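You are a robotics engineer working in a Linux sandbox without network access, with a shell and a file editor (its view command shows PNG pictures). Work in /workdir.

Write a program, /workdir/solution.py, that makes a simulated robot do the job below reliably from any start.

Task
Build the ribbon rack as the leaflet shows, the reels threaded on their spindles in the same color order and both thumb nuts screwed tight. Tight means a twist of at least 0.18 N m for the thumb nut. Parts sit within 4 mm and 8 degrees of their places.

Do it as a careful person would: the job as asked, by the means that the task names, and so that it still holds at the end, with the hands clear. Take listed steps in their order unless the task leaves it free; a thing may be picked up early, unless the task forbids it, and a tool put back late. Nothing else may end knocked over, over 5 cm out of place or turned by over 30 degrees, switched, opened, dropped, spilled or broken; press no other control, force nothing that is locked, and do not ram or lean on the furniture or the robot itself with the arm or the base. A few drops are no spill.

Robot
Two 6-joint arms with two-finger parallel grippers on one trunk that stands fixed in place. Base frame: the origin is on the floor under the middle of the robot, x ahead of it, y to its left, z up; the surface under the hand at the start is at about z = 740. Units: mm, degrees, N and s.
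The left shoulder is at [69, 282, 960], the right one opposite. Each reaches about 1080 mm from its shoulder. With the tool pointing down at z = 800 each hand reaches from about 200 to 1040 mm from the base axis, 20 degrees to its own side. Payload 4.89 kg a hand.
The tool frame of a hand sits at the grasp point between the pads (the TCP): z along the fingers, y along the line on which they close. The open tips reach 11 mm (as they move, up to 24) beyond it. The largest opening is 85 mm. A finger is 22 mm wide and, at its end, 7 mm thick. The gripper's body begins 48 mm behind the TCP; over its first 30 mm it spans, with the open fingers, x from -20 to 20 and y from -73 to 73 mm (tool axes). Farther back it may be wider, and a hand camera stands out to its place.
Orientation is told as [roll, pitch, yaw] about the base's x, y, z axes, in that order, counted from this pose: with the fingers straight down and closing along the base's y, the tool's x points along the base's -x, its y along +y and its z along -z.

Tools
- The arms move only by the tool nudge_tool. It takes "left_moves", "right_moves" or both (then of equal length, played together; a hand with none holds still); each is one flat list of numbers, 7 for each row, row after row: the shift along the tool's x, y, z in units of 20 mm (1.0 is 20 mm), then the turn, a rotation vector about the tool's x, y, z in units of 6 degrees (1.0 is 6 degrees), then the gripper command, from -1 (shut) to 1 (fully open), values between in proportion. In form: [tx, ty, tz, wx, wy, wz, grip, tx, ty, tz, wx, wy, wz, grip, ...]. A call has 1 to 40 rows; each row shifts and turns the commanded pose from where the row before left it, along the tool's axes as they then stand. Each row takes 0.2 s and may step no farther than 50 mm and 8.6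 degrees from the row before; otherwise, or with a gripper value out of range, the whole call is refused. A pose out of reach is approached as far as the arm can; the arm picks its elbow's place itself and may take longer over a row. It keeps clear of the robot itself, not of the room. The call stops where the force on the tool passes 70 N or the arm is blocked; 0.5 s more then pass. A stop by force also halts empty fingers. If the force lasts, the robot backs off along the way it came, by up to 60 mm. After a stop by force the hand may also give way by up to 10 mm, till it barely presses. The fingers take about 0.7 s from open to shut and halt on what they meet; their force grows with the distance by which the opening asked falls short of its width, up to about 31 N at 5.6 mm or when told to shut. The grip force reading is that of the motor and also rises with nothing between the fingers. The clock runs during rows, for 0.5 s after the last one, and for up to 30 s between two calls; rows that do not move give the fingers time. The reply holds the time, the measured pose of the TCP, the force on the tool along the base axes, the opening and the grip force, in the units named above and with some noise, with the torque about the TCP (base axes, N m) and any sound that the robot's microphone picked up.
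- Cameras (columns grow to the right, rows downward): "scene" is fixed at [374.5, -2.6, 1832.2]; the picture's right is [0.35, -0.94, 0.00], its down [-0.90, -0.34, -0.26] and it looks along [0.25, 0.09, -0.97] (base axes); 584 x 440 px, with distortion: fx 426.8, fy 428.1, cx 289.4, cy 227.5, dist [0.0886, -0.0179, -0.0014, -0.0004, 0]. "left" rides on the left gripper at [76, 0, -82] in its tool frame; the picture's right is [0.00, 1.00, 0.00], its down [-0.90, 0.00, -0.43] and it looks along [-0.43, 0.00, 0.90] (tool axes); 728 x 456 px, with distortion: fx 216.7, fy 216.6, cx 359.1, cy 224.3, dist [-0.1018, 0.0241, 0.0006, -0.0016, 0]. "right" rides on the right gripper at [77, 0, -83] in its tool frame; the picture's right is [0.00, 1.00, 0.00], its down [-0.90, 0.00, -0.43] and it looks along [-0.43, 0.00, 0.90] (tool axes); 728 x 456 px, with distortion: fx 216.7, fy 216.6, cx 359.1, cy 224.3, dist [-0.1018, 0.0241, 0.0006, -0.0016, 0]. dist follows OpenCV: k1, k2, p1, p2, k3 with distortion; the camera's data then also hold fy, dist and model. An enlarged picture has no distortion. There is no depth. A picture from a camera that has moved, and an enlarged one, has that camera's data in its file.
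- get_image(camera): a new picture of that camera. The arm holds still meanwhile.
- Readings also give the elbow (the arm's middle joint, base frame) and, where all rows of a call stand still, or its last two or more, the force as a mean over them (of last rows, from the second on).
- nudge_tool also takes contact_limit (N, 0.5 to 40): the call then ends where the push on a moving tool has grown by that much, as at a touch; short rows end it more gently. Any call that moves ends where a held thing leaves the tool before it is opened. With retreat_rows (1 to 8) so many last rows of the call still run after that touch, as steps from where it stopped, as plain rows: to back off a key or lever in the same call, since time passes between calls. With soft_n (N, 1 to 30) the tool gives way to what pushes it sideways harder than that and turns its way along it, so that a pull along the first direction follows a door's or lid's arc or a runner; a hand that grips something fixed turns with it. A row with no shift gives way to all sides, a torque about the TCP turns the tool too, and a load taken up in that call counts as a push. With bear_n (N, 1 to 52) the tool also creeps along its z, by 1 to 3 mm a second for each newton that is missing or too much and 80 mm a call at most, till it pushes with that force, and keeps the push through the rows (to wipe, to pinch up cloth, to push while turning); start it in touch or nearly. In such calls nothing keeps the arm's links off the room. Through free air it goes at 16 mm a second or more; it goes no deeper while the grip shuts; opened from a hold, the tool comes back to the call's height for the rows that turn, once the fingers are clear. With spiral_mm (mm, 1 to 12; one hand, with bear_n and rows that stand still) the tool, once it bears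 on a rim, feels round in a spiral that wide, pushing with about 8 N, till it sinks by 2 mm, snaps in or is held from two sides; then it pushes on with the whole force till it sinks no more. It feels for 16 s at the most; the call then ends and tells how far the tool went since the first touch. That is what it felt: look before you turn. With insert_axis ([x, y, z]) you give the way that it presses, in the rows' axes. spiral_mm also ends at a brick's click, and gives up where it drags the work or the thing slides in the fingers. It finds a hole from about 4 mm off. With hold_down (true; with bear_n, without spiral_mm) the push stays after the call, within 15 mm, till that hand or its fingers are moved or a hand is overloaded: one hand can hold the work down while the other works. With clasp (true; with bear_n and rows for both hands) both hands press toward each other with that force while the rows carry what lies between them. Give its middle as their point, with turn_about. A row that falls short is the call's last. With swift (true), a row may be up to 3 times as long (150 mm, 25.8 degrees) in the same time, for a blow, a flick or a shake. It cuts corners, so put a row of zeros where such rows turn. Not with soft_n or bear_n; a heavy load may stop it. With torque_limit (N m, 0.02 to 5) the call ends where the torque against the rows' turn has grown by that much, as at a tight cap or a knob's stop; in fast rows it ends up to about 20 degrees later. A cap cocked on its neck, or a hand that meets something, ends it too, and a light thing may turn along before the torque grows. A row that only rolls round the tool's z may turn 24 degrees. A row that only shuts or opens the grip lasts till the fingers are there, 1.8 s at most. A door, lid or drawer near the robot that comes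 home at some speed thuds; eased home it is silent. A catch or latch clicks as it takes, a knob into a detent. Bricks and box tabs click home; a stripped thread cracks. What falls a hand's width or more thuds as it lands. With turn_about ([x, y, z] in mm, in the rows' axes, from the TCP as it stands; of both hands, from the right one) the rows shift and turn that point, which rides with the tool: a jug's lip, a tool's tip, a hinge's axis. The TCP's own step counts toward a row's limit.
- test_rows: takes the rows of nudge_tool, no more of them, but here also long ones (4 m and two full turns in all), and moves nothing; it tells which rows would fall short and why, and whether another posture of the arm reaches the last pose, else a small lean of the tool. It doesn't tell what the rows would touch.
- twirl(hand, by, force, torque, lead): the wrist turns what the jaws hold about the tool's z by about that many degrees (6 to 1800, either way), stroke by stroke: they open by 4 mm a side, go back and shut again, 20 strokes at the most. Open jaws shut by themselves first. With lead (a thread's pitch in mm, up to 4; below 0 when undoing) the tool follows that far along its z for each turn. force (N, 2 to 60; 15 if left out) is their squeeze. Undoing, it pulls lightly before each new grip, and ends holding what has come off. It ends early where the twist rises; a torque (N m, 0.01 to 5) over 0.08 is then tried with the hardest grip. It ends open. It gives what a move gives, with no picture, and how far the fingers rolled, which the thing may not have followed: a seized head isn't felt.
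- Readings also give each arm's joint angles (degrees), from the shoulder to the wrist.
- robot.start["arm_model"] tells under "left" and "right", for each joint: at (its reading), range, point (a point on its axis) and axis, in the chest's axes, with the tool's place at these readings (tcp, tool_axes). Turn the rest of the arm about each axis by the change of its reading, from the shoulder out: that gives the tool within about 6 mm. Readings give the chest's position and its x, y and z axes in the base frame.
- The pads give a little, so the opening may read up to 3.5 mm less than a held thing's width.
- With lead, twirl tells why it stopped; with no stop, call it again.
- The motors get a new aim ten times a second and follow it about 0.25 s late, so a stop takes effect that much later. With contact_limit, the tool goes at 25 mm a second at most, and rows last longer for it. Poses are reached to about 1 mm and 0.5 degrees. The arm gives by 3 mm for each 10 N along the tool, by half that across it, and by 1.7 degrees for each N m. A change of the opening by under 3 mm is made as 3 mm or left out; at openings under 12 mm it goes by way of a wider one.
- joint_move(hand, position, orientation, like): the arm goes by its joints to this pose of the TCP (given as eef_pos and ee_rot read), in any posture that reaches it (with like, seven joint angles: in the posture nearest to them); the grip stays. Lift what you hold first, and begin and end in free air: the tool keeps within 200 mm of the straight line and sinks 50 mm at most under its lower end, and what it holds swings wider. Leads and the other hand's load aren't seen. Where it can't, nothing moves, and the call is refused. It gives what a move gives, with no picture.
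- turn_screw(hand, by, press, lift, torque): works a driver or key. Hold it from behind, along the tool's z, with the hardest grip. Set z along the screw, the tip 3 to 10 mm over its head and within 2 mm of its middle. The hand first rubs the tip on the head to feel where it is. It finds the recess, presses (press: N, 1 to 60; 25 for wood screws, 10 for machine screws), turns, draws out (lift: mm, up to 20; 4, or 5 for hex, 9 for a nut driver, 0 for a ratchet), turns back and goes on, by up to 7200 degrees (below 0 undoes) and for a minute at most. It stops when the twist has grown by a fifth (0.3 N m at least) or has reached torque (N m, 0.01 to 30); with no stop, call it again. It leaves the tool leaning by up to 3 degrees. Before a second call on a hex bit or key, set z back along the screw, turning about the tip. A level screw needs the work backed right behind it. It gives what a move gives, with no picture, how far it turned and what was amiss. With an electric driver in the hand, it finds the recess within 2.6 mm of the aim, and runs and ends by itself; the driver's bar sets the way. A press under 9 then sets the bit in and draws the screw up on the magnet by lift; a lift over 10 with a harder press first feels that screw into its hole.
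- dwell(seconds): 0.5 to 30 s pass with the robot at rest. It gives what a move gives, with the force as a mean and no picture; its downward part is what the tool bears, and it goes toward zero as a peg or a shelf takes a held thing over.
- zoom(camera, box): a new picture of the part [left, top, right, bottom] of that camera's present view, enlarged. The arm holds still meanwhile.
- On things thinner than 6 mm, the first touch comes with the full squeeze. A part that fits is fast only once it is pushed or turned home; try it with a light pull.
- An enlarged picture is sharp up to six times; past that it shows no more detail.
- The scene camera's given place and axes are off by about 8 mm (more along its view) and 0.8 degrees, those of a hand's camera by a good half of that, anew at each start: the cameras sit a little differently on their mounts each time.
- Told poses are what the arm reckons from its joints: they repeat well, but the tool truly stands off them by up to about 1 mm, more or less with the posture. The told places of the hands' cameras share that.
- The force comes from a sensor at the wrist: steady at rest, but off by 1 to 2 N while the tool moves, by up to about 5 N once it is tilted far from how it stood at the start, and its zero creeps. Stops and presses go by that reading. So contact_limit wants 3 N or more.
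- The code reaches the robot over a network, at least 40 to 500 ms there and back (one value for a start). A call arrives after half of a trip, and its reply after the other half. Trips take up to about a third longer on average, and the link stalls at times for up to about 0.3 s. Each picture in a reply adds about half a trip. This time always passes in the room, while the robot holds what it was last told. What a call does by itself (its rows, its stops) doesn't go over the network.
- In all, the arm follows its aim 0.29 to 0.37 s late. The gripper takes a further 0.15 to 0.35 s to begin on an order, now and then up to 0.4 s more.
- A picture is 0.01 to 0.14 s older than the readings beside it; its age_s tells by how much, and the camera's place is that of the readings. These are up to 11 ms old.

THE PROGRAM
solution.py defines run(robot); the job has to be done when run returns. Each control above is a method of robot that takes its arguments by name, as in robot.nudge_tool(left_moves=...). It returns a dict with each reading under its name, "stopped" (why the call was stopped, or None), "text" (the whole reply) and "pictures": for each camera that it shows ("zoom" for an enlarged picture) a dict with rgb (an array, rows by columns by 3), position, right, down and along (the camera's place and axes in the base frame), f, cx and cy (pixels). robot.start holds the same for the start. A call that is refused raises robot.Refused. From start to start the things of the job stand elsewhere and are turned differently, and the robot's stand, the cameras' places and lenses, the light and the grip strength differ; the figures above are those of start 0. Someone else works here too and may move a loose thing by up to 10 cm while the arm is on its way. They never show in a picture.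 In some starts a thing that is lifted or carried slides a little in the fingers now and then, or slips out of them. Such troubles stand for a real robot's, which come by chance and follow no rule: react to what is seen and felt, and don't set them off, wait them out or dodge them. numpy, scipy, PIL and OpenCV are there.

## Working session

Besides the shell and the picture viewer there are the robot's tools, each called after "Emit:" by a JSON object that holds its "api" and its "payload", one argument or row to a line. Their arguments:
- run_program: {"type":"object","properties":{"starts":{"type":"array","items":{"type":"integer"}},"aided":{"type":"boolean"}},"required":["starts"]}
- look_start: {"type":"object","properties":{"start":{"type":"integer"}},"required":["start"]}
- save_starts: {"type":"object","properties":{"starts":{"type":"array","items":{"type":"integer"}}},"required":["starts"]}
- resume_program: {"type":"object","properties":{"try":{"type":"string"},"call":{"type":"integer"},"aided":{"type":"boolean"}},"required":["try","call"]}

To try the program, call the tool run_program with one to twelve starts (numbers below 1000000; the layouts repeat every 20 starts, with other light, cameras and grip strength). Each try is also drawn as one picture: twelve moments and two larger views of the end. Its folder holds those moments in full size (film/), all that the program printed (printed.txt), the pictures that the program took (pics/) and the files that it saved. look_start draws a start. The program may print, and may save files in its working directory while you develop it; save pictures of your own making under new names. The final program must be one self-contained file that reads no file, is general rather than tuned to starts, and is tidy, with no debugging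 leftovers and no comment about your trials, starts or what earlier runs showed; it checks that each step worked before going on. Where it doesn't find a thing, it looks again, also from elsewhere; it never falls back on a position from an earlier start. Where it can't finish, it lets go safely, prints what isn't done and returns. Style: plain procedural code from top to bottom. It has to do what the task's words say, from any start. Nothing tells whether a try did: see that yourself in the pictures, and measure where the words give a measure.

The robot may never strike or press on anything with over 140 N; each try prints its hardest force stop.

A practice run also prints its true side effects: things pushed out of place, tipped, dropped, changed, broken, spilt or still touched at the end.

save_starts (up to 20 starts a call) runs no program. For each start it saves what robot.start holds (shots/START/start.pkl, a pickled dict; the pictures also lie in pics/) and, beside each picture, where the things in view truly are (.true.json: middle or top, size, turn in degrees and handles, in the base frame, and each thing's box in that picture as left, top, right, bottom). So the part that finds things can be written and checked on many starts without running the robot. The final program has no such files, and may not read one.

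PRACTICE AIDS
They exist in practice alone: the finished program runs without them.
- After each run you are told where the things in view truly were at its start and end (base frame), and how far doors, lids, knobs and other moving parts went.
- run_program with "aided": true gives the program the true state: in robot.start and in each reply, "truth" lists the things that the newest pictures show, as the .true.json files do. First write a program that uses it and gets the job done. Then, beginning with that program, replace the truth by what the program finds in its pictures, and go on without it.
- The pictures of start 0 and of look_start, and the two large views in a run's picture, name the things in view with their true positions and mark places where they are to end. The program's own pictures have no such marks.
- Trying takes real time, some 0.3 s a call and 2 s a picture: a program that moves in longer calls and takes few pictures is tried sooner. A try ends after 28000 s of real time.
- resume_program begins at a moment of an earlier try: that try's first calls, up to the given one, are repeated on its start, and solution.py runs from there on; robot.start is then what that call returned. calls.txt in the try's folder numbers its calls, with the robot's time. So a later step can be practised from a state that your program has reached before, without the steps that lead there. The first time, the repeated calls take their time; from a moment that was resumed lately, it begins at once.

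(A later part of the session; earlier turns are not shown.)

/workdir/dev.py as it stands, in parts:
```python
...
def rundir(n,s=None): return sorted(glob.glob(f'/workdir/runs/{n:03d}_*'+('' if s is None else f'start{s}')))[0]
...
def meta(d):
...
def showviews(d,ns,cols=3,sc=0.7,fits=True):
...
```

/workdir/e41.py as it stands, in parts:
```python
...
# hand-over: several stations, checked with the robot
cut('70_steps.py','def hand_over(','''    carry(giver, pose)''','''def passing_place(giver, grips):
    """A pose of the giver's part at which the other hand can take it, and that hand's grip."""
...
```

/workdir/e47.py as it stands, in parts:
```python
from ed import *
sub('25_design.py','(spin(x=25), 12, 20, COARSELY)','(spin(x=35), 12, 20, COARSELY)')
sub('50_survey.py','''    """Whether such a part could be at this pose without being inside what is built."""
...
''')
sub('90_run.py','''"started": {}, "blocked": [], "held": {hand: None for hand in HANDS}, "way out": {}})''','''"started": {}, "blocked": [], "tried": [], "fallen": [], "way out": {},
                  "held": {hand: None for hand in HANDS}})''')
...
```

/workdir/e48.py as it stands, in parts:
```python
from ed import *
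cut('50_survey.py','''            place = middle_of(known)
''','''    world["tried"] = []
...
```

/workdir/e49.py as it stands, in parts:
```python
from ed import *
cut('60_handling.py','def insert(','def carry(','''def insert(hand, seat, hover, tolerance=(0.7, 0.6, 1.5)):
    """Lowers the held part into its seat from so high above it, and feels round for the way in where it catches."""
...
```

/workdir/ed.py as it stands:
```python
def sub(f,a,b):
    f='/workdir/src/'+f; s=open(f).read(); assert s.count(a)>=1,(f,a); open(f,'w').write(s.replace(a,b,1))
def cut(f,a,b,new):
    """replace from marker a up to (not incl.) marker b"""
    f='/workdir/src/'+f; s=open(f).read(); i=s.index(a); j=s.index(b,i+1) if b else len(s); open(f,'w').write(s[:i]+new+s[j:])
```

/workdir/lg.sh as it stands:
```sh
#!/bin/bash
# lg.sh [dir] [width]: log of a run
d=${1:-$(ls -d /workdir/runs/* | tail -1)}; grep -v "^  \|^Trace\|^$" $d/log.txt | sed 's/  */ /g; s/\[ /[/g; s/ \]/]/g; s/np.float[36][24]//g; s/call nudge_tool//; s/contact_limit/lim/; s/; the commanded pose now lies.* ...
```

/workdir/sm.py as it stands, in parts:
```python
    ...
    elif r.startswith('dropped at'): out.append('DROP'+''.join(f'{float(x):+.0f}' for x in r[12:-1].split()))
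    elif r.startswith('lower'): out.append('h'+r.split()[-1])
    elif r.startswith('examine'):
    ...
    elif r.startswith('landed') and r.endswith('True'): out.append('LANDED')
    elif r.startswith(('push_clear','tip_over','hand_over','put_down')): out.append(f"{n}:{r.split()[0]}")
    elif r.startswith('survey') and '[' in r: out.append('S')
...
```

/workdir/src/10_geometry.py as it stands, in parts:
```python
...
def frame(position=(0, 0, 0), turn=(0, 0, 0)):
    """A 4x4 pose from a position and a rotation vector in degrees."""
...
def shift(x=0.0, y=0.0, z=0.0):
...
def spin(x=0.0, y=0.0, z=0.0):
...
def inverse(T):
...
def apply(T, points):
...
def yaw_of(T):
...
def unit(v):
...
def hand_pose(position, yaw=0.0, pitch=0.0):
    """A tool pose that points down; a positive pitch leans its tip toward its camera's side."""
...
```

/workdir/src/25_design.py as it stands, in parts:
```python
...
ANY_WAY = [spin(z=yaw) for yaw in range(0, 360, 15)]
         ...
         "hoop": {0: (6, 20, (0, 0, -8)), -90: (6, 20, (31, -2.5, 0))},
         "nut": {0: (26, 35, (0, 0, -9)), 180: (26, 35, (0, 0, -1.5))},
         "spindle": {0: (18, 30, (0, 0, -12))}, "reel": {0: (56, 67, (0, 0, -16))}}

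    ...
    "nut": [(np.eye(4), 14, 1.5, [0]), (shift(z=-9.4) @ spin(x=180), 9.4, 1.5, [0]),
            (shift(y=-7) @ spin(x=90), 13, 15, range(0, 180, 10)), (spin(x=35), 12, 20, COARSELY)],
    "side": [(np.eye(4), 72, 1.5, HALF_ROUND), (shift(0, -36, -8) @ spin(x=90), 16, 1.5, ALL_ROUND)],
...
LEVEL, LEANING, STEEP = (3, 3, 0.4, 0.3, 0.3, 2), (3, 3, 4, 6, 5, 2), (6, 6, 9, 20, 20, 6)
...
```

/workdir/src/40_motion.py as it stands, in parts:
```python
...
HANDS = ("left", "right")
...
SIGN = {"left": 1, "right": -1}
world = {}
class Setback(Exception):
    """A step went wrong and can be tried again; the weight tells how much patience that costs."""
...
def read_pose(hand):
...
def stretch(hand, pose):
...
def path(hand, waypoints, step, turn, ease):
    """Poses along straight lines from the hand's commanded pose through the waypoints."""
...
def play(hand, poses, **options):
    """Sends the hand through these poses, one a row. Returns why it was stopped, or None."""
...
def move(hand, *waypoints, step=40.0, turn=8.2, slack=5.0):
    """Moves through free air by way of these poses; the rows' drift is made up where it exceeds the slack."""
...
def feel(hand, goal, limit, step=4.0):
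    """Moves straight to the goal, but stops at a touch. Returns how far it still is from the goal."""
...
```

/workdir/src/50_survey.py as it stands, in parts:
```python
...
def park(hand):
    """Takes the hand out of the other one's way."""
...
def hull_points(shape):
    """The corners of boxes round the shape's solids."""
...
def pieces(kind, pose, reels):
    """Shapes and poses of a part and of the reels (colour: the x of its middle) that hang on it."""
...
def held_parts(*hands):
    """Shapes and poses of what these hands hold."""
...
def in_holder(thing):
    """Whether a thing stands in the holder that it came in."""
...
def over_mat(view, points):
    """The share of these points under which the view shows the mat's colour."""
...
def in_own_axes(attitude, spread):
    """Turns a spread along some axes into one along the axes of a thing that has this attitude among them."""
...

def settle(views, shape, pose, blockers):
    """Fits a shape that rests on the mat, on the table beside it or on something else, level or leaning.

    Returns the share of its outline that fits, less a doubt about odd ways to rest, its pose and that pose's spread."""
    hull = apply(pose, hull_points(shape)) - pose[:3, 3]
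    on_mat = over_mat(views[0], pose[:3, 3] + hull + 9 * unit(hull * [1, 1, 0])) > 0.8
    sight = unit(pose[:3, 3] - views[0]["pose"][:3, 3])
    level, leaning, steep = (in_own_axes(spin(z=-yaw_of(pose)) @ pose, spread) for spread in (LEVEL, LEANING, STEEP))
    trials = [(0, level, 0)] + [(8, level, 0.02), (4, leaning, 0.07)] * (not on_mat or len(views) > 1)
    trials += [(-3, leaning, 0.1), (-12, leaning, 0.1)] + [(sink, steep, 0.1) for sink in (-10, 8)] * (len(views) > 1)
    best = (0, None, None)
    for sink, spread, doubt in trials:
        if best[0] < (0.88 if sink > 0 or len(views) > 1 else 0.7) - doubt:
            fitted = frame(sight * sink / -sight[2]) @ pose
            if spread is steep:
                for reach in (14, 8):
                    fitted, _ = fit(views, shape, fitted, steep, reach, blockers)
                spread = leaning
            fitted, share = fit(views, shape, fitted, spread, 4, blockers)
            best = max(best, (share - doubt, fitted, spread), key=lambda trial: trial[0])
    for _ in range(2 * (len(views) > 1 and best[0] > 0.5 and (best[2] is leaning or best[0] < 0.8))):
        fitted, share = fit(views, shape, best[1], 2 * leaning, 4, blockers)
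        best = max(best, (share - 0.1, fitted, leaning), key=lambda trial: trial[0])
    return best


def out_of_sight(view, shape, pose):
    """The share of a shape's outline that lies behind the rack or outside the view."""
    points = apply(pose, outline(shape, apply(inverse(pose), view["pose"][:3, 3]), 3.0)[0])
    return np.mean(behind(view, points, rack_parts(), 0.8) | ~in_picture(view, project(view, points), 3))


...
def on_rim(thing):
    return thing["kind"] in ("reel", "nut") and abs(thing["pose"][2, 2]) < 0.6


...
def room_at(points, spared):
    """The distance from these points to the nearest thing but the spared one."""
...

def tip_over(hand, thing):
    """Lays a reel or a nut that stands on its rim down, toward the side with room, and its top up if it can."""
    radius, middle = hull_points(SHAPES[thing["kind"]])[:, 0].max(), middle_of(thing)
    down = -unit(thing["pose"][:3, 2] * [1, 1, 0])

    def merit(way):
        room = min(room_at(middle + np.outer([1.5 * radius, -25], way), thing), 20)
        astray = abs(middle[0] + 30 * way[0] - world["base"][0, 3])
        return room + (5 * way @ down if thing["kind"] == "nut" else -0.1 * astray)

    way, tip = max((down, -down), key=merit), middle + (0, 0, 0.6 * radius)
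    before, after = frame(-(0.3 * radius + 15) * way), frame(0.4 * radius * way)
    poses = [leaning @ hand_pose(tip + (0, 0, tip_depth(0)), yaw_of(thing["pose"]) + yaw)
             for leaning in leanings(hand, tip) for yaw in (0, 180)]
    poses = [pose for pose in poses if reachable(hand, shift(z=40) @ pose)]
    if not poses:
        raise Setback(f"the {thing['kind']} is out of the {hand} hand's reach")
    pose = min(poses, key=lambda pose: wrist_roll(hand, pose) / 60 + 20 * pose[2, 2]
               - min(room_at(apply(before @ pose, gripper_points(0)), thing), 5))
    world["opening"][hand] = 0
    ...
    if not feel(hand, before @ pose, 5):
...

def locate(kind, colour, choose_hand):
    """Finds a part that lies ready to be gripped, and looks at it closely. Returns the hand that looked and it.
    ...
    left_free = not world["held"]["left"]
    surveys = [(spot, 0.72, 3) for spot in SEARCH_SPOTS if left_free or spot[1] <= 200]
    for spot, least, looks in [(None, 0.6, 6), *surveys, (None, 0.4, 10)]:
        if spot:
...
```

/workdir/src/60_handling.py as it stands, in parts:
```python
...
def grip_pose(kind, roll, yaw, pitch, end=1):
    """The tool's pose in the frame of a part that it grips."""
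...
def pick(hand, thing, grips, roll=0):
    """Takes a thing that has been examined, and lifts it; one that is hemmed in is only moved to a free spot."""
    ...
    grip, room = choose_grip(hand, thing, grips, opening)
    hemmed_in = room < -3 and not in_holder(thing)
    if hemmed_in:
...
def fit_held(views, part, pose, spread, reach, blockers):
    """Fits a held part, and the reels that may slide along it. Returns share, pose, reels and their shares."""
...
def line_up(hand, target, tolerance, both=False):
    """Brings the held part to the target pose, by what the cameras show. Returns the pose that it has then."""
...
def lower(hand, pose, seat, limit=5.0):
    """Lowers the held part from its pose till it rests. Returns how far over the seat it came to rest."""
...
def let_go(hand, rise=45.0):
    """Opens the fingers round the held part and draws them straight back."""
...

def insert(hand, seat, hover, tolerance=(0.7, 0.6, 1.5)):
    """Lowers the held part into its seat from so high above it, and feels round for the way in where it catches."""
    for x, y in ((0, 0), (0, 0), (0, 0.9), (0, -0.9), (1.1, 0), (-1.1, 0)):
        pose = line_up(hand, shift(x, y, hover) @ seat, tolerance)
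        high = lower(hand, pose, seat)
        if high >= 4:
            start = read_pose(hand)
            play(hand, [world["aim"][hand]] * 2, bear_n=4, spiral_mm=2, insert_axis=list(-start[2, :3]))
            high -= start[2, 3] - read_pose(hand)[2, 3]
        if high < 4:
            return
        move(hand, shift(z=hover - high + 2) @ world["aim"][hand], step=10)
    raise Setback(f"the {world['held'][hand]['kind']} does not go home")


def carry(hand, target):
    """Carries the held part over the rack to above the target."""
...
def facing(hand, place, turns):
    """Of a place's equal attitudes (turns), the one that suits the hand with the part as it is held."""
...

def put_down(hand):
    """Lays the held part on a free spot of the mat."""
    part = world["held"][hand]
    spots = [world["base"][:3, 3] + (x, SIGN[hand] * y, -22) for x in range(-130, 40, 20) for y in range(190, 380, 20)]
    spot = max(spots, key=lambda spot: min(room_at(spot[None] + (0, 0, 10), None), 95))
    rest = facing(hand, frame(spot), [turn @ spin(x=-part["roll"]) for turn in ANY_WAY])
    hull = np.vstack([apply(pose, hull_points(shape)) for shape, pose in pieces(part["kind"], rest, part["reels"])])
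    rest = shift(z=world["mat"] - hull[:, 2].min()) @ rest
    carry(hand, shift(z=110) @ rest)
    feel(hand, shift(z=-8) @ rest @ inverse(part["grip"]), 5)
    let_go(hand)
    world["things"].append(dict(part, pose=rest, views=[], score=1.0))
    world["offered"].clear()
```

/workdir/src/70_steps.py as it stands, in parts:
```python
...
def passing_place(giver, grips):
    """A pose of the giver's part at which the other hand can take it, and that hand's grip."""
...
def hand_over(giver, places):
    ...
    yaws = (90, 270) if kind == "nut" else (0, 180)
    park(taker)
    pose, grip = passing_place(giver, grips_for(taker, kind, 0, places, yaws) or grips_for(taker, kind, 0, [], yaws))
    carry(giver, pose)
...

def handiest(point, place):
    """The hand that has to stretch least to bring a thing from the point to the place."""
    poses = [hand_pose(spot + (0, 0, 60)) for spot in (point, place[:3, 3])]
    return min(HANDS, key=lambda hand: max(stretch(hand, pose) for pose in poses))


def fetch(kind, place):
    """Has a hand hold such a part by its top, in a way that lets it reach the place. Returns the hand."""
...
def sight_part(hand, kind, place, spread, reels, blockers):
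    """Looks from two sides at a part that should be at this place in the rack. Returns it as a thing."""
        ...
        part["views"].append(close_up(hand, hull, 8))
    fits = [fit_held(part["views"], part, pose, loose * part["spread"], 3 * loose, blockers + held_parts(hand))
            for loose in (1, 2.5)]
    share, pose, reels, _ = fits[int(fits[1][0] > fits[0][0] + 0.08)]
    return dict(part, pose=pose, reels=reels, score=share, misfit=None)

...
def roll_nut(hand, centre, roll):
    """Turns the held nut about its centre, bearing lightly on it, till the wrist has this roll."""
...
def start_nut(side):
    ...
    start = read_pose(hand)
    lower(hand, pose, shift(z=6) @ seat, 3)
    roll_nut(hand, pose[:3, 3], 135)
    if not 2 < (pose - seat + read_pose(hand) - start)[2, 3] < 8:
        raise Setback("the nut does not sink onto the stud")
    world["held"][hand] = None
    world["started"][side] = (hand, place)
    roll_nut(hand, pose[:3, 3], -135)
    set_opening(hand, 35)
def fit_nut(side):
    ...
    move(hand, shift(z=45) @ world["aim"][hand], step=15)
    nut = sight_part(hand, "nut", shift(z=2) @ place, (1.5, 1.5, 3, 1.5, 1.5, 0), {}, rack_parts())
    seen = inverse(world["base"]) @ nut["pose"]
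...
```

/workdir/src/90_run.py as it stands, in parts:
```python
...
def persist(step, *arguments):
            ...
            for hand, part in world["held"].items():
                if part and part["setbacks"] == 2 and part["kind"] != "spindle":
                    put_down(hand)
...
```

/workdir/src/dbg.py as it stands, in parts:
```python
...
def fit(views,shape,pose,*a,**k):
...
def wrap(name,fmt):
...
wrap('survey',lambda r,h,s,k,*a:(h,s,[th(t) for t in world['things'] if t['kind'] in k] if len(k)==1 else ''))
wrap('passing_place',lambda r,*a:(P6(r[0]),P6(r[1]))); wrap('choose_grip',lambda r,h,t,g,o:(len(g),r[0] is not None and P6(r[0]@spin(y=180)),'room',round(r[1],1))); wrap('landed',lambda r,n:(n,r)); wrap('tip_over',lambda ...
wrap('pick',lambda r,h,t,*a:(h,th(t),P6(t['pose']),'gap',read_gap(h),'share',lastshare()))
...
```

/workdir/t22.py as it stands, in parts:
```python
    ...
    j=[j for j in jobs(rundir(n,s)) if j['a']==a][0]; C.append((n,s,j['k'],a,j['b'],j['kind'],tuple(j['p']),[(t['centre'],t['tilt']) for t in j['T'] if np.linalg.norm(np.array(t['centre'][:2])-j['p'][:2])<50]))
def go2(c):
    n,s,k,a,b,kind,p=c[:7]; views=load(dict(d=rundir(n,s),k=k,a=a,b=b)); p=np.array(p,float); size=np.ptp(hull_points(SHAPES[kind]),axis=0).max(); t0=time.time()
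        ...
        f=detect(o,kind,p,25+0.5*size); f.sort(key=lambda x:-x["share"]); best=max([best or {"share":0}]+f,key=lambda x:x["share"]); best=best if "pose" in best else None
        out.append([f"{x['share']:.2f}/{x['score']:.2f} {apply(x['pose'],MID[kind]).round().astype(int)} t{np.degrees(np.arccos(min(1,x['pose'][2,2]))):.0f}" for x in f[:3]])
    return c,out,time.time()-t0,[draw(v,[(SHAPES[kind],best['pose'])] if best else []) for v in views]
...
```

View /workdir/v/m.png

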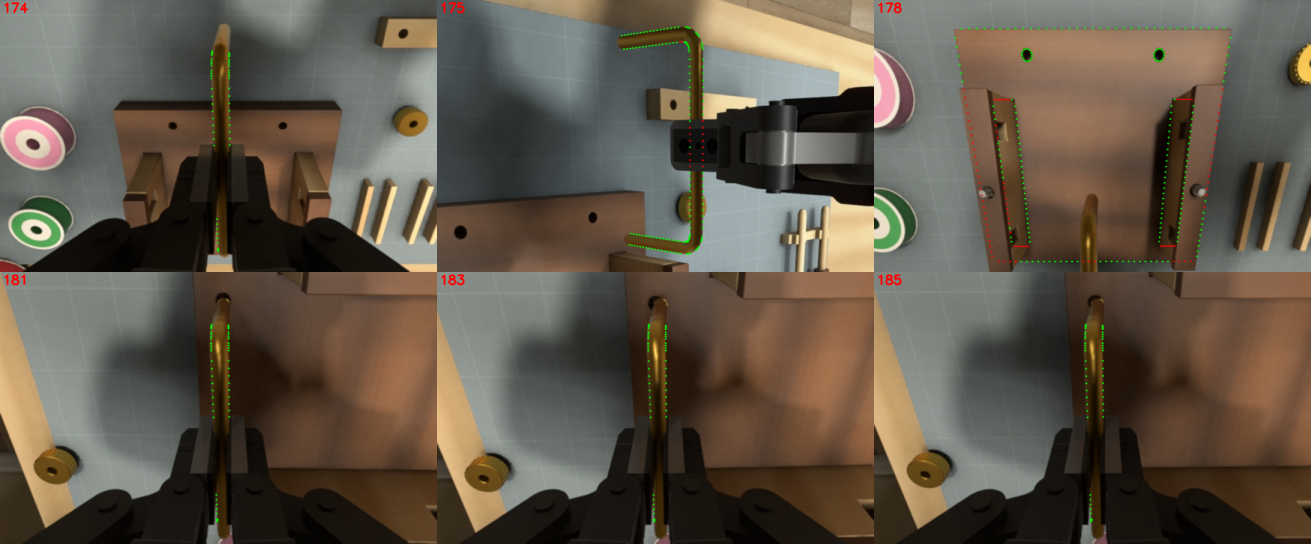

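```bash
cd /workdir && cat > e50.py <<'E'
from ed import *
cut('60_handling.py','def insert(','def carry(','''def insert(hand, seat, hover, tolerance=(0.7, 0.6, 1.5)):
    """Lowers the held part into its seat from so high above it, and feels round for the way in where it catches."""
    for width in (2, 3):
        high = lower(hand, line_up(hand, shift(z=hover) @ seat, tolerance), seat)
        if high >= 4:
            start = read_pose(hand)
            play(hand, [world["aim"][hand]] * 2, bear_n=4, spiral_mm=width, insert_axis=(-start[2, :3]).tolist())
            high -= start[2, 3] - read_pose(hand)[2, 3]
        if high < 4:
            return
        move(hand, shift(z=hover - high + 2) @ world["aim"][hand], step=10)
    raise Setback(f"the {world['held'][hand]['kind']} does not go home")


''')
E
python3 e50.py; for s in 238 239 222; do grep " prepare " runs/040_start$s/log.txt | tail -1 | tr ',' '\n' | paste -sd, | sed "s/'//g; s/, /\n/g" | grep -v reel | paste -sd';' | cut -c1-420; done;  ./lg.sh runs/040_start239 200 | awk '/step 7/,/step 9/' | grep -v "choose\|survey.*\[\]\|measure_held" | sed 's/{.hand.*1.0}//; s/^\[\([0-9]*\) [0-9]*s\]/\1/' | cut -c1-175
```

```text
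452 === step 7 fit_nut ('right',)
458 examine right nut@388,255,763 t0 0.74 -> ('nut@388,258,763 t0 0.96', 1.0)
462  right {'lim': 6} [388.8, 259.1, 777.8] F [0.1, 0.0, 0.7] gap 35.2 | 
464 pick right nut@388,258,763 t0 0.86 [388.48 258.44 762.52 -0.01 -0.01 0.] gap 25.6 share 0.87
466 find_base [586.85 -50.35 771.09 0. 0. 0.39] 0.91
470 sight_part stud [-1.08 -0.46 0.02 0.11 -0. -0.] 0.88
475 line_up right err [0.18 -0.14 -0.26] [0.18 0.07 0.24]
476  right {'lim': 3} [600.3, -120.1, 873.0] F [0.1, 0.0, 0.5] gap 25.6 | row 7: touch
476 lower high 3.84
477  right {'bear_n': 3} [600.2, -119.8, 872.9] F [0.1, 0.0, 3.0] gap 25.6 | 
477 SETBACK the nut does not sink onto the stud
486 find_base [586.57 -50.43 770.92 0. 0. 0.4] 0.93
490 sight_part stud [-1.19 -0.17 0.04 -0.02 -0. -0.] 0.95
493 line_up right err [0.18 0.06 -1.04] [-0.28 0.25 -0.1]
494  right {'lim': 3} [600.2, -119.5, 872.2] F [0.1, -0.2, -0.5] gap 25.6 | row 6: touch
494 lower high 4.36
495  right {'bear_n': 3} [599.2, -119.4, 866.6] F [1.3, 0.8, 0.7] gap 25.3 | 
496  right {'bear_n': 3} [598.8, -119.8, 865.8] F [0.1, -0.5, 4.0] gap 25.3 | 
499 call twirl right  [599.0, -118.3, 863.0] F [0.1, 0.0, 0.1] gap 38.4 | fingers rolled: 920.0 / strokes: 6
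501 call twirl right  [599.5, -119.3, 864.0] F [0.3, -0.1, 0.2] gap 38.4 | fingers rolled: 900.0 / strokes: 6
503 call twirl right  [599.2, -118.9, 865.8] F [0.5, -0.4, -0.2] gap 38.4 | fingers rolled: 82.0 / strokes: 3 / stopped: the twist at 
508 sight_part nut [1.05 0.57 -2.06 0.4 0.72 0.] 0.94
508 === step 8 fit_nut ('left',)
510 survey right (-90, -400) ['nut@373,-192,755 t43 0.57']
512 survey right (-90, -200) ['nut@381,-197,771 t45 0.58']
515 survey left (-90, 0) ['nut@388,-189,762 t90 0.58', 'nut@429,203,759 t88 0.56', 'nut@650,179,758 t53 0.55']
517 survey left (-90, 200) ['nut@388,-189,762 t90 0.58', 'nut@429,203,759 t88 0.56', 'nut@650,179,758 t53 0.55', 'nut@608,-132,829 t180 0.53', 'nut@606,-40,841 t35 0.51', 'nut
519 survey left (-90, 400) ['nut@388,-189,762 t90 0.58', 'nut@429,203,759 t88 0.56', 'nut@650,179,758 t53 0.55', 'nut@608,-132,829 t180 0.53', 'nut@606,-40,841 t35 0.51', 'nut
521 survey right (110, -400) ['nut@388,-189,762 t90 0.58', 'nut@429,203,759 t88 0.56', 'nut@650,179,758 t53 0.55', 'nut@608,-132,829 t180 0.53', 'nut@606,-40,841 t35 0.51', 'n
523 survey right (110, -200) ['nut@388,-189,762 t90 0.58', 'nut@429,203,759 t88 0.56', 'nut@650,179,758 t53 0.55', 'nut@860,-84,762 t90 0.54', 'nut@608,-132,829 t180 0.53', 'n
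526 survey left (110, 0) ['nut@648,-49,844 t97 0.79', 'nut@388,-189,762 t90 0.58', 'nut@429,203,759 t88 0.56', 'nut@581,-51,837 t41 0.56', 'nut@650,179,758 t53 0.55', 'nut@822
528 survey left (110, 200) ['nut@648,-49,844 t97 0.79', 'nut@388,-189,762 t90 0.58', 'nut@805,107,775 t74 0.56', 'nut@429,203,759 t88 0.56', 'nut@581,-51,837 t41 0.56', 'nut@6
530 survey left (110, 400) ['nut@648,-49,844 t97 0.79', 'nut@819,368,769 t24 0.64', 'nut@388,-189,762 t90 0.58', 'nut@805,107,775 t74 0.56', 'nut@429,203,759 t88 0.56', 'nut@5
532 survey right (-200, -400) ['nut@648,-49,844 t97 0.79', 'nut@819,368,769 t24 0.64', 'nut@382,-203,762 t90 0.60', 'nut@805,107,775 t74 0.56', 'nut@429,203,759 t88 0.56', 'nu
534 survey right (-200, -200) ['nut@648,-49,844 t97 0.79', 'nut@381,-193,754 t90 0.67', 'nut@819,368,769 t24 0.64', 'nut@805,107,775 t74 0.56', 'nut@429,203,759 t88 0.56', 'nu
536 LAG left 2.8 [447.47 -50.05 973.53 0. 10. 0.] [448. -49.7 976.3 0.01 10.3 -0.1]
537 LAG left 2.8 [447.47 -50.05 973.53 0. 10. 0.] [448. -49.6 976.2 -0.09 10.4 -0.09]
539 survey left (-200, 0) ['nut@648,-49,844 t97 0.79', 'nut@376,-192,760 t35 0.72', 'nut@819,368,769 t24 0.64', 'nut@534,-49,838 t26 0.58', 'nut@805,107,775 t74 0.56', 'nut@42
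544 examine left nut@376,-192,760 t35 0.72 -> ('nut@374,-192,756 t48 0.82', 0.89)
545  left {} [347.4, -198.6, 883.0] F [3.5, -1.5, 1.0] gap 54.7 | left hand out of reach, approached as far as the arm can: row 17 (row 17: the arm would meet the other arm; s
545 LAG left 94.9 [338.01 -192.25 788.81 72.59 0.4 -164.62] [347.4 -198.6 883. 60.63 -5.72 -156.28]
545 SETBACK the left hand did not get there: it is out of reach
551 examine left nut@374,-192,756 t48 0.72 -> ('nut@375,-192,753 t35 0.77', 0.83)
555  left {'lim': 6} [364.7, -191.8, 769.2] F [3.1, -1.6, 0.6] gap 34.7 | 
557 pick left nut@375,-192,753 t35 0.67 [375.07 -191.8 752.97 27.14 -27.72 -87.05] gap 25.3 share 0.71
559 find_base [584.92 -49.84 770.67 0. 0. 0.72] 0.87
563 sight_part stud [1.35 0.22 -0.03 -0.06 0. -0.] 0.93
568 line_up left err [-0.34 -0.25 -0.25] [-0.16 0.16 0.16]
569  left {'lim': 3} [601.3, 18.0, 873.9] F [-1.4, 0.8, 0.0] gap 25.3 | row 5: touch
569 lower high 6.85
570  left {'bear_n': 3} [597.2, 21.3, 868.2] F [2.4, -1.0, 2.8] gap 25.6 | 
571  left {'bear_n': 3} [597.4, 18.8, 866.4] F [4.4, -1.0, 3.8] gap 25.3 | 
574 call twirl left  [597.9, 18.7, 864.5] F [-0.7, 0.4, -0.2] gap 38.4 | fingers rolled: 920.0 / strokes: 6
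576 call twirl left  [598.7, 20.3, 865.7] F [-0.7, -0.2, 0.0] gap 38.4 | fingers rolled: 900.0 / strokes: 6
578 call twirl left  [599.0, 19.8, 865.9] F [-0.4, -0.2, -0.6] gap 38.4 | fingers rolled: 105.0 / strokes: 3 / stopped: the twist at th
583 sight_part nut [0.49 -0.03 1.46 0.41 -0.48 0.] 0.76
583 SETBACK the left nut is not tight
587  left {'lim': 6} [599.6, 20.1, 864.7] F [-0.8, -0.3, -0.2] gap 38.4 | 
589 call twirl left  [600.0, 20.1, 865.0] F [-0.6, 0.6, 0.2] gap 38.7 | fingers rolled: 0.0 / strokes: 2 / stopped: the twist at the wr
594 sight_part nut [-0.09 0.21 2.3 1.39 -0.28 0.] 0.79
594 SETBACK the left nut is not tight
598  left {'lim': 6} [599.3, 20.0, 866.0] F [-0.6, 0.1, -0.1] gap 38.7 | 
600 call twirl left  [599.1, 19.7, 866.1] F [-0.9, 0.0, -0.3] gap 38.7 | fingers rolled: 1.0 / strokes: 2 / stopped: the twist at the w
605 sight_part nut [-0.57 -0.79 -2.01 0.34 1.77 -0.] 0.9
605 === step 9 fit_hoop ()
```

```bash
cd /workdir && for s in 238 239 222; do grep "s\] prepare" runs/040_start$s/log.txt | tail -1 | grep -o "[a-z]*@[-0-9,]* t[0-9]* [0-9.]*" | grep "side\|nut\|keeper\|hoop\|spindle" | sed 's/ t[0-9]*//' | paste -sd';' | cut -c1-420; done;  ./lg.sh runs/040_start222 200 | awk '/step 7/,/step 9/' | grep -v "survey\|measure_held\|twirl\|line_up\|sight\|find_base\|bear_n\|lower" | sed 's/^\[\([0-9]*\) [0-9]*s\]/\1/' | cut -c1-150; python3 - <<'E'
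import sys; sys.path.insert(0,'/workdir')
from dev import *
d=rundir(40,222); e=rundir(40,239)
ns=[m[1] for m in meta(d) if m[0]=='view' and 427<m[1]<460]; print(ns)
showviews(d,ns[:6]+[(e,42),(e,44)],4,0.5)
E
```

```text
nut@464,27,778 0.81;keeper@573,470,763 0.80;keeper@414,433,759 0.77;hoop@434,239,790 0.76;nut@539,336,762 0.74;hoop@853,-293,793 0.71;spindle@615,436,765 0.71;hoop@803,-271,790 0.71;spindle@615,386,765 0.69;keeper@438,229,760 0.69;nut@462,25,762 0.68;nut@537,333,777 0.67;side@626,204,820 0.67;side@626,265,819 0.59;keeper@766,-420,756 0.57
hoop@434,133,799 0.87;hoop@435,125,791 0.83;keeper@514,197,758 0.80;spindle@616,286,766 0.79;side@626,166,821 0.78;keeper@478,387,764 0.76;spindle@615,336,766 0.74;nut@388,255,763 0.74;side@626,106,821 0.69;keeper@768,-506,759 0.57;hoop@591,60,799 0.51
keeper@636,146,764 0.90;keeper@627,350,764 0.89;hoop@582,132,790 0.84;spindle@764,285,765 0.81;side@774,104,820 0.76;spindle@764,335,765 0.76;hoop@606,139,802 0.74;hoop@721,334,790 0.74;side@774,164,820 0.72;nut@528,75,762 0.69;hoop@948,-331,797 0.59;keeper@914,-556,758 0.56;hoop@617,-477,800 0.54;keeper@914,-452,758 0.53;hoop@732,60,798 0.53;hoop@643,-83,797 0.52;hoop@965,-393,801 0.51;hoop@495,-137,797 0.51
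427 === step 7 fit_nut ('right',)
432 examine right nut@528,75,762 t0 0.69 -> ('nut@521,71,756 t35 0.89', 0.93)
432 choose_grip 24 [-0. -0. 15.09 0. -0. 90.] room 8
436  right {'lim': 6} [515.4, 62.3, 771.8] F [-1.8, -0.3, 2.8] gap 34.9 | row 5: touch
436 SETBACK the fingers met something on the way to the nut
443 examine right nut@521,71,756 t35 0.79 -> ('nut@521,71,755 t35 0.85', 0.92)
443 choose_grip 24 [-0. 0. 15.09 0. -0. 0.] room 8
447  right {'lim': 6} [516.1, 64.7, 771.5] F [-1.8, -1.3, 2.8] gap 34.9 | 
449 SETBACK the fingers missed the nut
456 examine right nut@521,71,755 t35 0.75 -> ('nut@522,90,755 t27 0.85', 0.88)
456 choose_grip 24 [0. -0. 15.09 0. -0. 105.] room 8
460  right {'lim': 6} [515.8, 87.5, 768.5] F [-1.5, -0.9, 1.0] gap 34.9 | 
462 pick right nut@522,90,755 t27 0.75 [521.98 90.38 754.87 27. -12.79 -85.3] gap 26.0 share 0.99
474  right {'lim': 3} [748.1, -118.7, 867.8] F [-0.7, 1.0, 1.0] gap 26.0 | row 9: touch
488 === step 8 fit_nut ('left',)
528 examine left nut@527,-259,761 t90 0.73 -> ('nut@524,-258,753 t90 0.62', 0.72)
530  left {'lim': 5} [534.7, -259.1, 785.3] F [-0.9, 0.7, 1.3] gap 0.0 | 
531  left {'lim': 8} [510.9, -258.6, 785.8] F [0.0, 1.0, 0.8] gap 0.0 | 
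532 tip_over left
536 examine left nut@499,-258,748 t0 0.62 -> ('nut@500,-258,741 t180 0.90', 0.97)
536 choose_grip 336 [-0. -0. -25.59 166.3 68.88 -0.] room 8
540  left {'lim': 6} [500.0, -257.5, 766.2] F [-0.8, 0.8, 0.5] gap 35.3 | 
542 pick left nut@500,-258,741 t180 0.80 [500.17 -258.15 740.57 -179.98 0. 0.12] gap 26.0 share 0.95
585 SETBACK the nut cannot be passed to the right hand
629 SETBACK the nut cannot be passed to the right hand
632  left {'lim': 5} [603.6, 299.6, 773.8] F [-0.1, 0.6, 0.4] gap 26.0 | row 30: touch
634 put_down left
638 examine left nut@604,300,748 t180 1.00 -> ('nut@604,300,748 t180 0.92', 0.99)
638 choose_grip 336 [-0. -0. -25.59 180. -0. -0.] room 8
642  left {'lim': 6} [604.7, 299.8, 774.0] F [0.2, 0.1, 1.4] gap 34.9 | 
644 pick left nut@604,300,748 t180 0.82 [603.87 299.67 748.1 -179.97 -0. -0.01] gap 26.0 share 0.99
646 passing_place [613.85 -49.98 954.58 -29.58 110.4 -110.4] [-0. -0. 15.09 -127.28 127.28 0.]
653  right {'lim': 6} [620.3, -62.4, 955.3] F [1.9, 2.3, 4.0] gap 43.3 | 
657 hand_over right
669  right {'lim': 3} [746.8, 18.7, 870.8] F [-1.9, 0.9, 1.1] gap 26.0 | row 6: touch
683 === step 9 fit_hoop ()
[430, 432, 434, 441, 443, 445, 454, 456, 458]
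```

View /workdir/v/m.png

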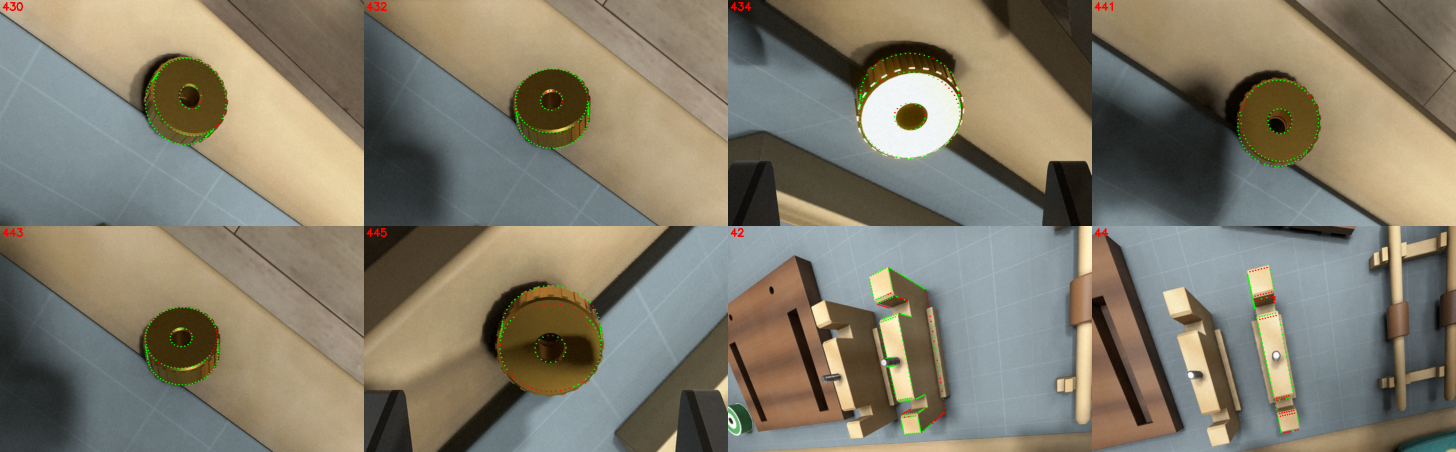

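```bash
cd /workdir && python3 - <<'E'
import sys; sys.path.insert(0,'/workdir')
from dev import *
d=rundir(40,222)
ns=[m[1] for m in meta(d) if m[0]=='view' and 487<m[1]<540]; print(ns)
showviews(d,[ns[1]]+ns[-5:],3,0.6,fits=False)
E
./lg.sh runs/040_start222 2000 | awk '/step 8/,/examine/' | grep -o "^\[[0-9]*\|nut@5[0-9]*,-2[0-9,]* t[0-9]* [0-9.]*" | paste -sd' ' | cut -c1-700
```

```text
[488, 490, 492, 495, 497, 499, 501, 503, 506, 508, 510, 512, 514, 517, 519, 521, 523, 526, 528, 534, 536, 538]
[488 [490 nut@527,-265,761 t90 0.61 [492 nut@527,-259,761 t90 0.73 [495 nut@527,-259,761 t90 0.73 [497 nut@527,-259,761 t90 0.73 [499 nut@527,-259,761 t90 0.73 [501 nut@527,-259,761 t90 0.73 [503 nut@527,-259,761 t90 0.73 [506 nut@527,-259,761 t90 0.73 [508 nut@527,-259,761 t90 0.73 [510 nut@527,-259,761 t90 0.73 [512 nut@527,-259,761 t90 0.73 [514 nut@527,-259,761 t90 0.73 [517 nut@527,-259,761 t90 0.73 [519 nut@527,-259,761 t90 0.73 [521 nut@527,-259,761 t90 0.73 [523 nut@527,-259,761 t90 0.73 [528 nut@527,-259,761 t90 0.73 nut@524,-258,753 t90 0.62
```

View /workdir/v/m.png

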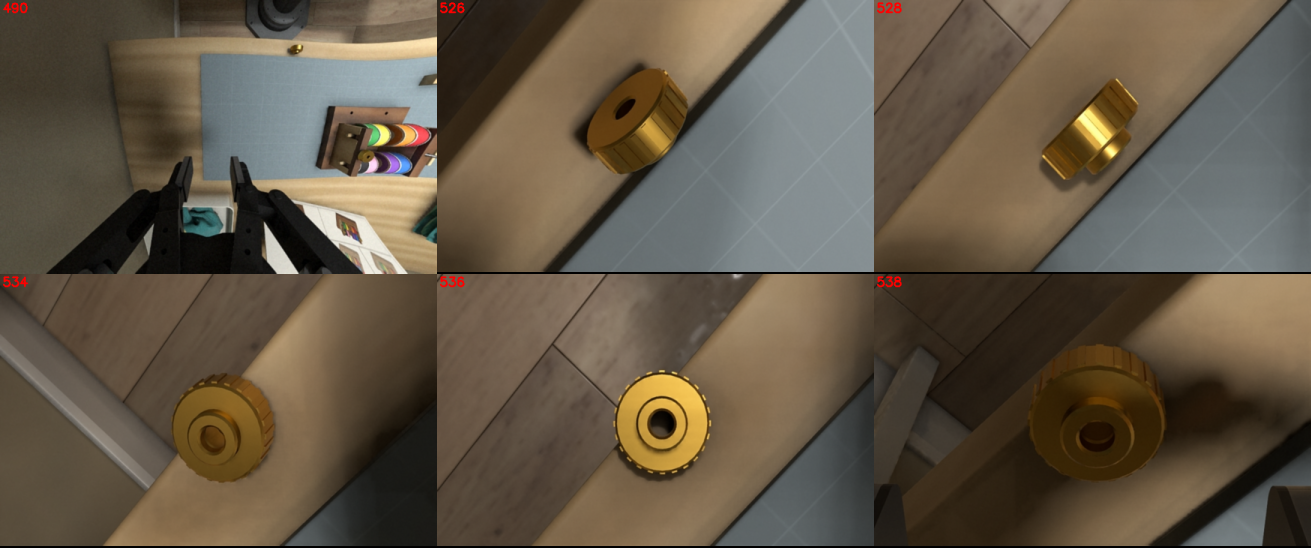

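```bash
cd /workdir && cat > e51.py <<'E'
from ed import *
sub('25_design.py','(shift(y=-7) @ spin(x=90), 13, 15, range(0, 180, 10))','(shift(y=-7) @ spin(x=90), 13, 15, range(0, 360, 12))')
sub('25_design.py','''         "nut": {0: (26, 35, (0, 0, -9)), 180: (26, 35, (0, 0, -1.5))},
         "spindle": {0: (18, 30, (0, 0, -12))}, "reel": {0: (56, 67, (0, 0, -16))}}''','''         "nut": {0: (26, 35, (0, 0, -9)), -90: (26, 35, (0, -5, -4.7)), 180: (26, 35, (0, 0, -1.5))},
         "reel": {0: (56, 67, (0, 0, -16)), -90: (56, 67, (0, -9, -11))},
         "spindle": {0: (18, 30, (0, 0, -12))}}''')
cut('50_survey.py','def tip_over(','def locate(','')
sub('50_survey.py','abs(thing["pose"][2, 2]) < 0.6','abs(thing["pose"][2, 2]) < 0.71')
sub('50_survey.py','                tip_over(hand, thing)\n','                lay_flat(hand, thing)\n')
sub('50_survey.py','surveys = [(spot, 0.72, 3)','surveys = [(spot, 0.62, 3)')
sub('50_survey.py','[(None, 0.6, 6), *surveys, (None, 0.4, 10)]','[(None, 0.5, 6), *surveys, (None, 0.35, 10)]')
cut('50_survey.py','def settle(','def out_of_sight(','''def settle(views, shape, pose, blockers):
    """Fits a shape that rests on the mat, on the table beside it or on something else, level or leaning.

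    Returns the share of its outline that fits, less a doubt about odd ways to rest, its pose and that pose's spread."""
    hull = apply(pose, hull_points(shape)) - pose[:3, 3]
    on_mat = over_mat(views[0], pose[:3, 3] + hull + 9 * unit(hull * [1, 1, 0])) > 0.8
    sight, stereo = unit(pose[:3, 3] - views[0]["pose"][:3, 3]), len(views) > 1
    level, leaning, steep = (in_own_axes(spin(z=-yaw_of(pose)) @ pose, spread) for spread in (LEVEL, LEANING, STEEP))
    trials = [(0, level, 0)] + [(8, level, 0.02), (4, leaning, 0.07)] * (stereo or not on_mat)
    trials += [(-3, leaning, 0.1), (-12, leaning, 0.1)] + [(sink, steep, 0.1) for sink in (-10, 8)] * stereo
    if 0.1 < abs(pose[2, 2]) < 0.9:
        trials = [(sink, leaning, 0.07) for sink in (0, 5, -5)]
    best = (0, None, None)
    for sink, spread, doubt in trials:
        if best[0] < (0.88 if sink > 0 or stereo else 0.7) - doubt:
            fitted = frame(sight * sink / -sight[2]) @ pose
            if spread is steep:
                for reach in (14, 8):
                    fitted, _ = fit(views, shape, fitted, steep, reach, blockers)
                spread = leaning
            fitted, share = fit(views, shape, fitted, spread, 4, blockers)
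            best = max(best, (share - doubt, fitted, spread), key=lambda trial: trial[0])
    for _ in range(2 * (stereo and best[0] > 0.5 and (best[2] is leaning or best[0] < 0.8))):
        fitted, share = fit(views, shape, best[1], 2 * leaning, 4, blockers)
        best = max(best, (share - 0.07, fitted, leaning), key=lambda trial: trial[0])
    return best


''')
sub('60_handling.py','hemmed_in = room < -3 and not in_holder(thing)','hemmed_in = room < -3 and not in_holder(thing) and not on_rim(thing)')
cut('60_handling.py','def put_down(','','''def put_down(hand):
    """Lays the held part on a free spot of the mat; one that stood on its rim is tilted, so that it settles flat."""
    part = world["held"][hand]
    spots = [world["base"][:3, 3] + (x, SIGN[hand] * y, -22) for x in range(-130, 40, 20) for y in range(190, 380, 20)]
    spot = max(spots, key=lambda spot: min(room_at(spot[None] + (0, 0, 10), None), 95))
    attitude = hand_pose((0, 0, 0), 0, 40) @ part["grip"] if on_rim(part) else spin(x=-part["roll"])
    rest = facing(hand, frame(spot), [turn @ attitude for turn in ANY_WAY])
    hull = np.vstack([apply(pose, hull_points(shape)) for shape, pose in pieces(part["kind"], rest, part["reels"])])
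    rest = shift(z=world["mat"] - hull[:, 2].min()) @ rest
    carry(hand, shift(z=110) @ rest)
    feel(hand, shift(z=-12) @ rest @ inverse(part["grip"]), 5)
    let_go(hand)
    world["things"].append(dict(part, pose=rest, views=[], score=1.0))
    world["offered"].clear()


def lay_flat(hand, thing):
    """Takes a reel or a nut that stands on its rim across that rim, and lays it down, its top up if it can."""
    pose = thing["pose"]
    thing["pose"] = pose @ spin(z=np.degrees(np.arctan2(-pose[2, 0], pose[2, 1])))
    grips = [((pitch + abs(lean)) / 10, spin(z=lean) @ grip_pose(thing["kind"], -90, yaw, pitch))
             for yaw in (90, 270) for pitch in (-25, -12, 0) for lean in range(-24, 25, 12)]
    pick(hand, thing, [(cost + 4 * (thing["kind"] == "nut" and grip[2, 0] < 0), grip) for cost, grip in grips], -90)
    put_down(hand)
''')
sub('90_run.py','if part and part["setbacks"] == 2 and part["kind"] != "spindle":','if part and (on_rim(part) or part["setbacks"] == 2 and part["kind"] != "spindle"):')
cut('70_steps.py','def handiest(','def fetch(','''def handiest(point, place):
    """The hand on the point's side, unless it has to stretch farther to bring a thing from there to the place."""
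    poses = [hand_pose(spot + (0, 0, 60)) for spot in (point, place[:3, 3])]
    return min(HANDS, key=lambda hand: max(700, *(stretch(hand, pose) for pose in poses)) - SIGN[hand] * point[1] / 20)


''')
sub('70_steps.py','''    park(taker)
    pose, grip = passing_place(''','''    if SIGN[giver] * world["aim"][giver][1, 3] < 150:
        park(giver)
    park(taker)
    pose, grip = passing_place(''')
sub('70_steps.py','''    fits = [fit_held(part["views"], part, pose, loose * part["spread"], 3 * loose, blockers + held_parts(hand))
            for loose in (1, 2.5)]
    share, pose, reels, _ = fits[int(fits[1][0] > fits[0][0] + 0.08)]
''','''    fits = [(doubt, fit_held(part["views"], part, shift(z=rise) @ pose, loose * part["spread"], 3 * loose,
                             blockers + held_parts(hand)))
            for rise, loose, doubt in ((0, 1, 0), (4, 1, 0.04), (0, 2.5, 0.08))]
    _, (share, pose, reels, _) = max(fits, key=lambda trial: trial[1][0] - trial[0])
''')
sub('70_steps.py','sight_part(hand, "nut", shift(z=2) @ place, (1.5, 1.5, 3, 1.5, 1.5, 0)','sight_part(hand, "nut", place, (1.5, 1.5, 1.2, 1.5, 1.5, 0)')
sub('60_handling.py','''def insert(hand, seat,''','''def feel_round(hand, width):
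    """Bears on the rim that the held part has caught on and feels round for the way in. Returns how far it sank."""
    start = read_pose(hand)
    play(hand, [world["aim"][hand]] * 2, bear_n=4, spiral_mm=width, insert_axis=(-start[2, :3]).tolist())
    return start[2, 3] - read_pose(hand)[2, 3]


def insert(hand, seat,''')
sub('60_handling.py','''            start = read_pose(hand)
            play(hand, [world["aim"][hand]] * 2, bear_n=4, spiral_mm=width, insert_axis=(-start[2, :3]).tolist())
            high -= start[2, 3] - read_pose(hand)[2, 3]
''','''            high -= feel_round(hand, width)
''')
sub('70_steps.py','''    lower(hand, pose, shift(z=6) @ seat, 3)
    roll_nut(hand, pose[:3, 3], 135)
    if not 2 < (pose - seat + read_pose(hand) - start)[2, 3] < 8:
''','''    if lower(hand, pose, shift(z=6) @ seat, 3) > 2.5:
        feel_round(hand, 2.5)
    centre = (pose + read_pose(hand) - start)[:3, 3]
    roll_nut(hand, centre, 135)
    if not 2 < (pose - seat + read_pose(hand) - start)[2, 3] < 8:
''')
sub('70_steps.py','''    roll_nut(hand, pose[:3, 3], -135)''','''    roll_nut(hand, centre, -135)''')
sub('dbg.py',"wrap('tip_over',lambda r,h,t:(h,))","wrap('lay_flat',lambda r,h,t:(h,)); wrap('feel_round',lambda r,*a:(round(r,1),))")
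E
python3 e51.py; sed -i "s/('push_clear','tip_over'/('lay_flat','tip_over'/; s/    elif r.startswith('lower')/    elif r.startswith('feel_round'): out.append('sp'+r.split()[-1])\n    elif r.startswith('lower')/" sm.py
python3 - <<'E'
import re
s=open('/workdir/t22.py').read()
s=s.replace("def go2(c):","C+=[(40,222,7,432,430,'nut',(528,75,755)),(40,222,7,443,441,'nut',(521,71,750)),(40,222,8,528,526,'nut',(527,-259,755)),(40,239,1,44,42,'side',(626,166,790)),(40,239,8,544,542,'nut',(376,-192,752)),(40,239,8,551,549,'nut',(376,-192,752))]\ndef go2(c):")
s=s.replace("t{np.degrees(np.arccos(min(1,x['pose'][2,2]))):.0f}\"","t{np.degrees(np.arccos(min(1,x['pose'][2,2]))):.0f} d{np.degrees(np.arctan2(x['pose'][1,2],x['pose'][0,2])):.0f}\"")
open('/workdir/t22.py','w').write(s)
E
python3 t22.py 0 1 9 10 11 12 13 14; grep calibrate runs/040_start239/log.txt
```

```text
(39, 225, 8, 467, 465, 'nut') () 6s
    ['0.92/0.90 [527 183 750] t34 d178', '0.66/0.68 [525 183 750] t15 d73', '0.59/0.68 [526 184 755] t180 d-168']
    ['0.92/0.85 [527 183 751] t38 d180', '0.66/0.60 [525 183 750] t12 d70', '0.64/0.55 [524 183 750] t42 d-2']
(39, 227, 8, 513, 511, 'nut') () 5s
    ['0.92/0.87 [527 -30 751] t38 d-178', '0.67/0.67 [526 -30 749] t17 d75', '0.62/0.67 [527 -30 754] t180 d-177']
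    ['0.66/0.64 [526 -31 750] t19 d75', '0.64/0.59 [526 -31 747] t0 d-41', '0.61/0.61 [527 -30 754] t180 d-176']
(40, 222, 7, 432, 430, 'nut') () 5s
    ['0.90/0.87 [523  74 750] t35 d-140', '0.89/0.86 [523  74 750] t35 d-140', '0.65/0.71 [523  73 754] t169 d-149']
    ['0.90/0.82 [523  74 750] t35 d-140', '0.89/0.79 [523  74 750] t35 d-140', '0.65/0.56 [523  73 752] t47 d-112']
(40, 222, 7, 443, 441, 'nut') () 5s
    ['0.86/0.76 [524  74 748] t30 d-144', '0.86/0.82 [524  74 748] t31 d-145', '0.85/0.82 [524  74 749] t31 d-145']
    ['0.87/0.73 [524  74 749] t35 d-138', '0.87/0.81 [523  75 749] t33 d-126', '0.87/0.79 [524  74 749] t35 d-141']
(40, 222, 8, 528, 526, 'nut') () 5s
    ['0.60/0.58 [ 521 -258  747] t30 d175', '0.60/0.58 [ 520 -259  755] t180 d-89', '0.58/0.56 [ 516 -258  755] t0 d138']
    ['0.96/0.83 [ 521 -259  753] t90 d178', '0.63/0.57 [ 521 -259  746] t30 d167', '0.61/0.60 [ 522 -257  747] t180 d-147']
(40, 239, 1, 44, 42, 'side') () 8s
    ['0.74/0.76 [626 165 795] t0 d35', '0.67/0.68 [626 105 795] t0 d76', '0.48/0.46 [654 165 794] t0 d76']
    ['0.75/0.71 [626 165 795] t0 d34', '0.69/0.56 [627 104 796] t2 d68', '0.69/0.65 [627 104 796] t2 d68']
(40, 239, 8, 544, 542, 'nut') () 6s
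    ['0.88/0.82 [ 379 -192  752] t48 d-179', '0.76/0.72 [ 378 -191  742] t8 d-155', '0.61/0.67 [ 377 -191  748] t180 d44']
    ['0.90/0.83 [ 379 -192  752] t45 d-177', '0.77/0.73 [ 378 -191  742] t8 d-156', '0.61/0.63 [ 377 -191  748] t180 d44']
(40, 239, 8, 551, 549, 'nut') () 5s
    ['0.91/0.85 [ 379 -192  752] t44 d178', '0.78/0.73 [ 378 -191  743] t6 d-166', '0.61/0.67 [ 377 -191  748] t180 d24']
    ['0.89/0.82 [ 379 -192  752] t48 d-179', '0.89/0.73 [ 379 -192  751] t46 d176', '0.70/0.67 [ 372 -193  756] t0 d119']
[13 30s] calibrate right [-0.4  -1.3  -1.72 -0.24 -0.13  0.  ] [586.49 -49.92 770.03   0.     0.     0.43]
[35 101s] calibrate left [-2.74 -0.9   6.78 -0.42  0.38  0.03] [584.65 -49.44 770.62   0.     0.     0.69]
```

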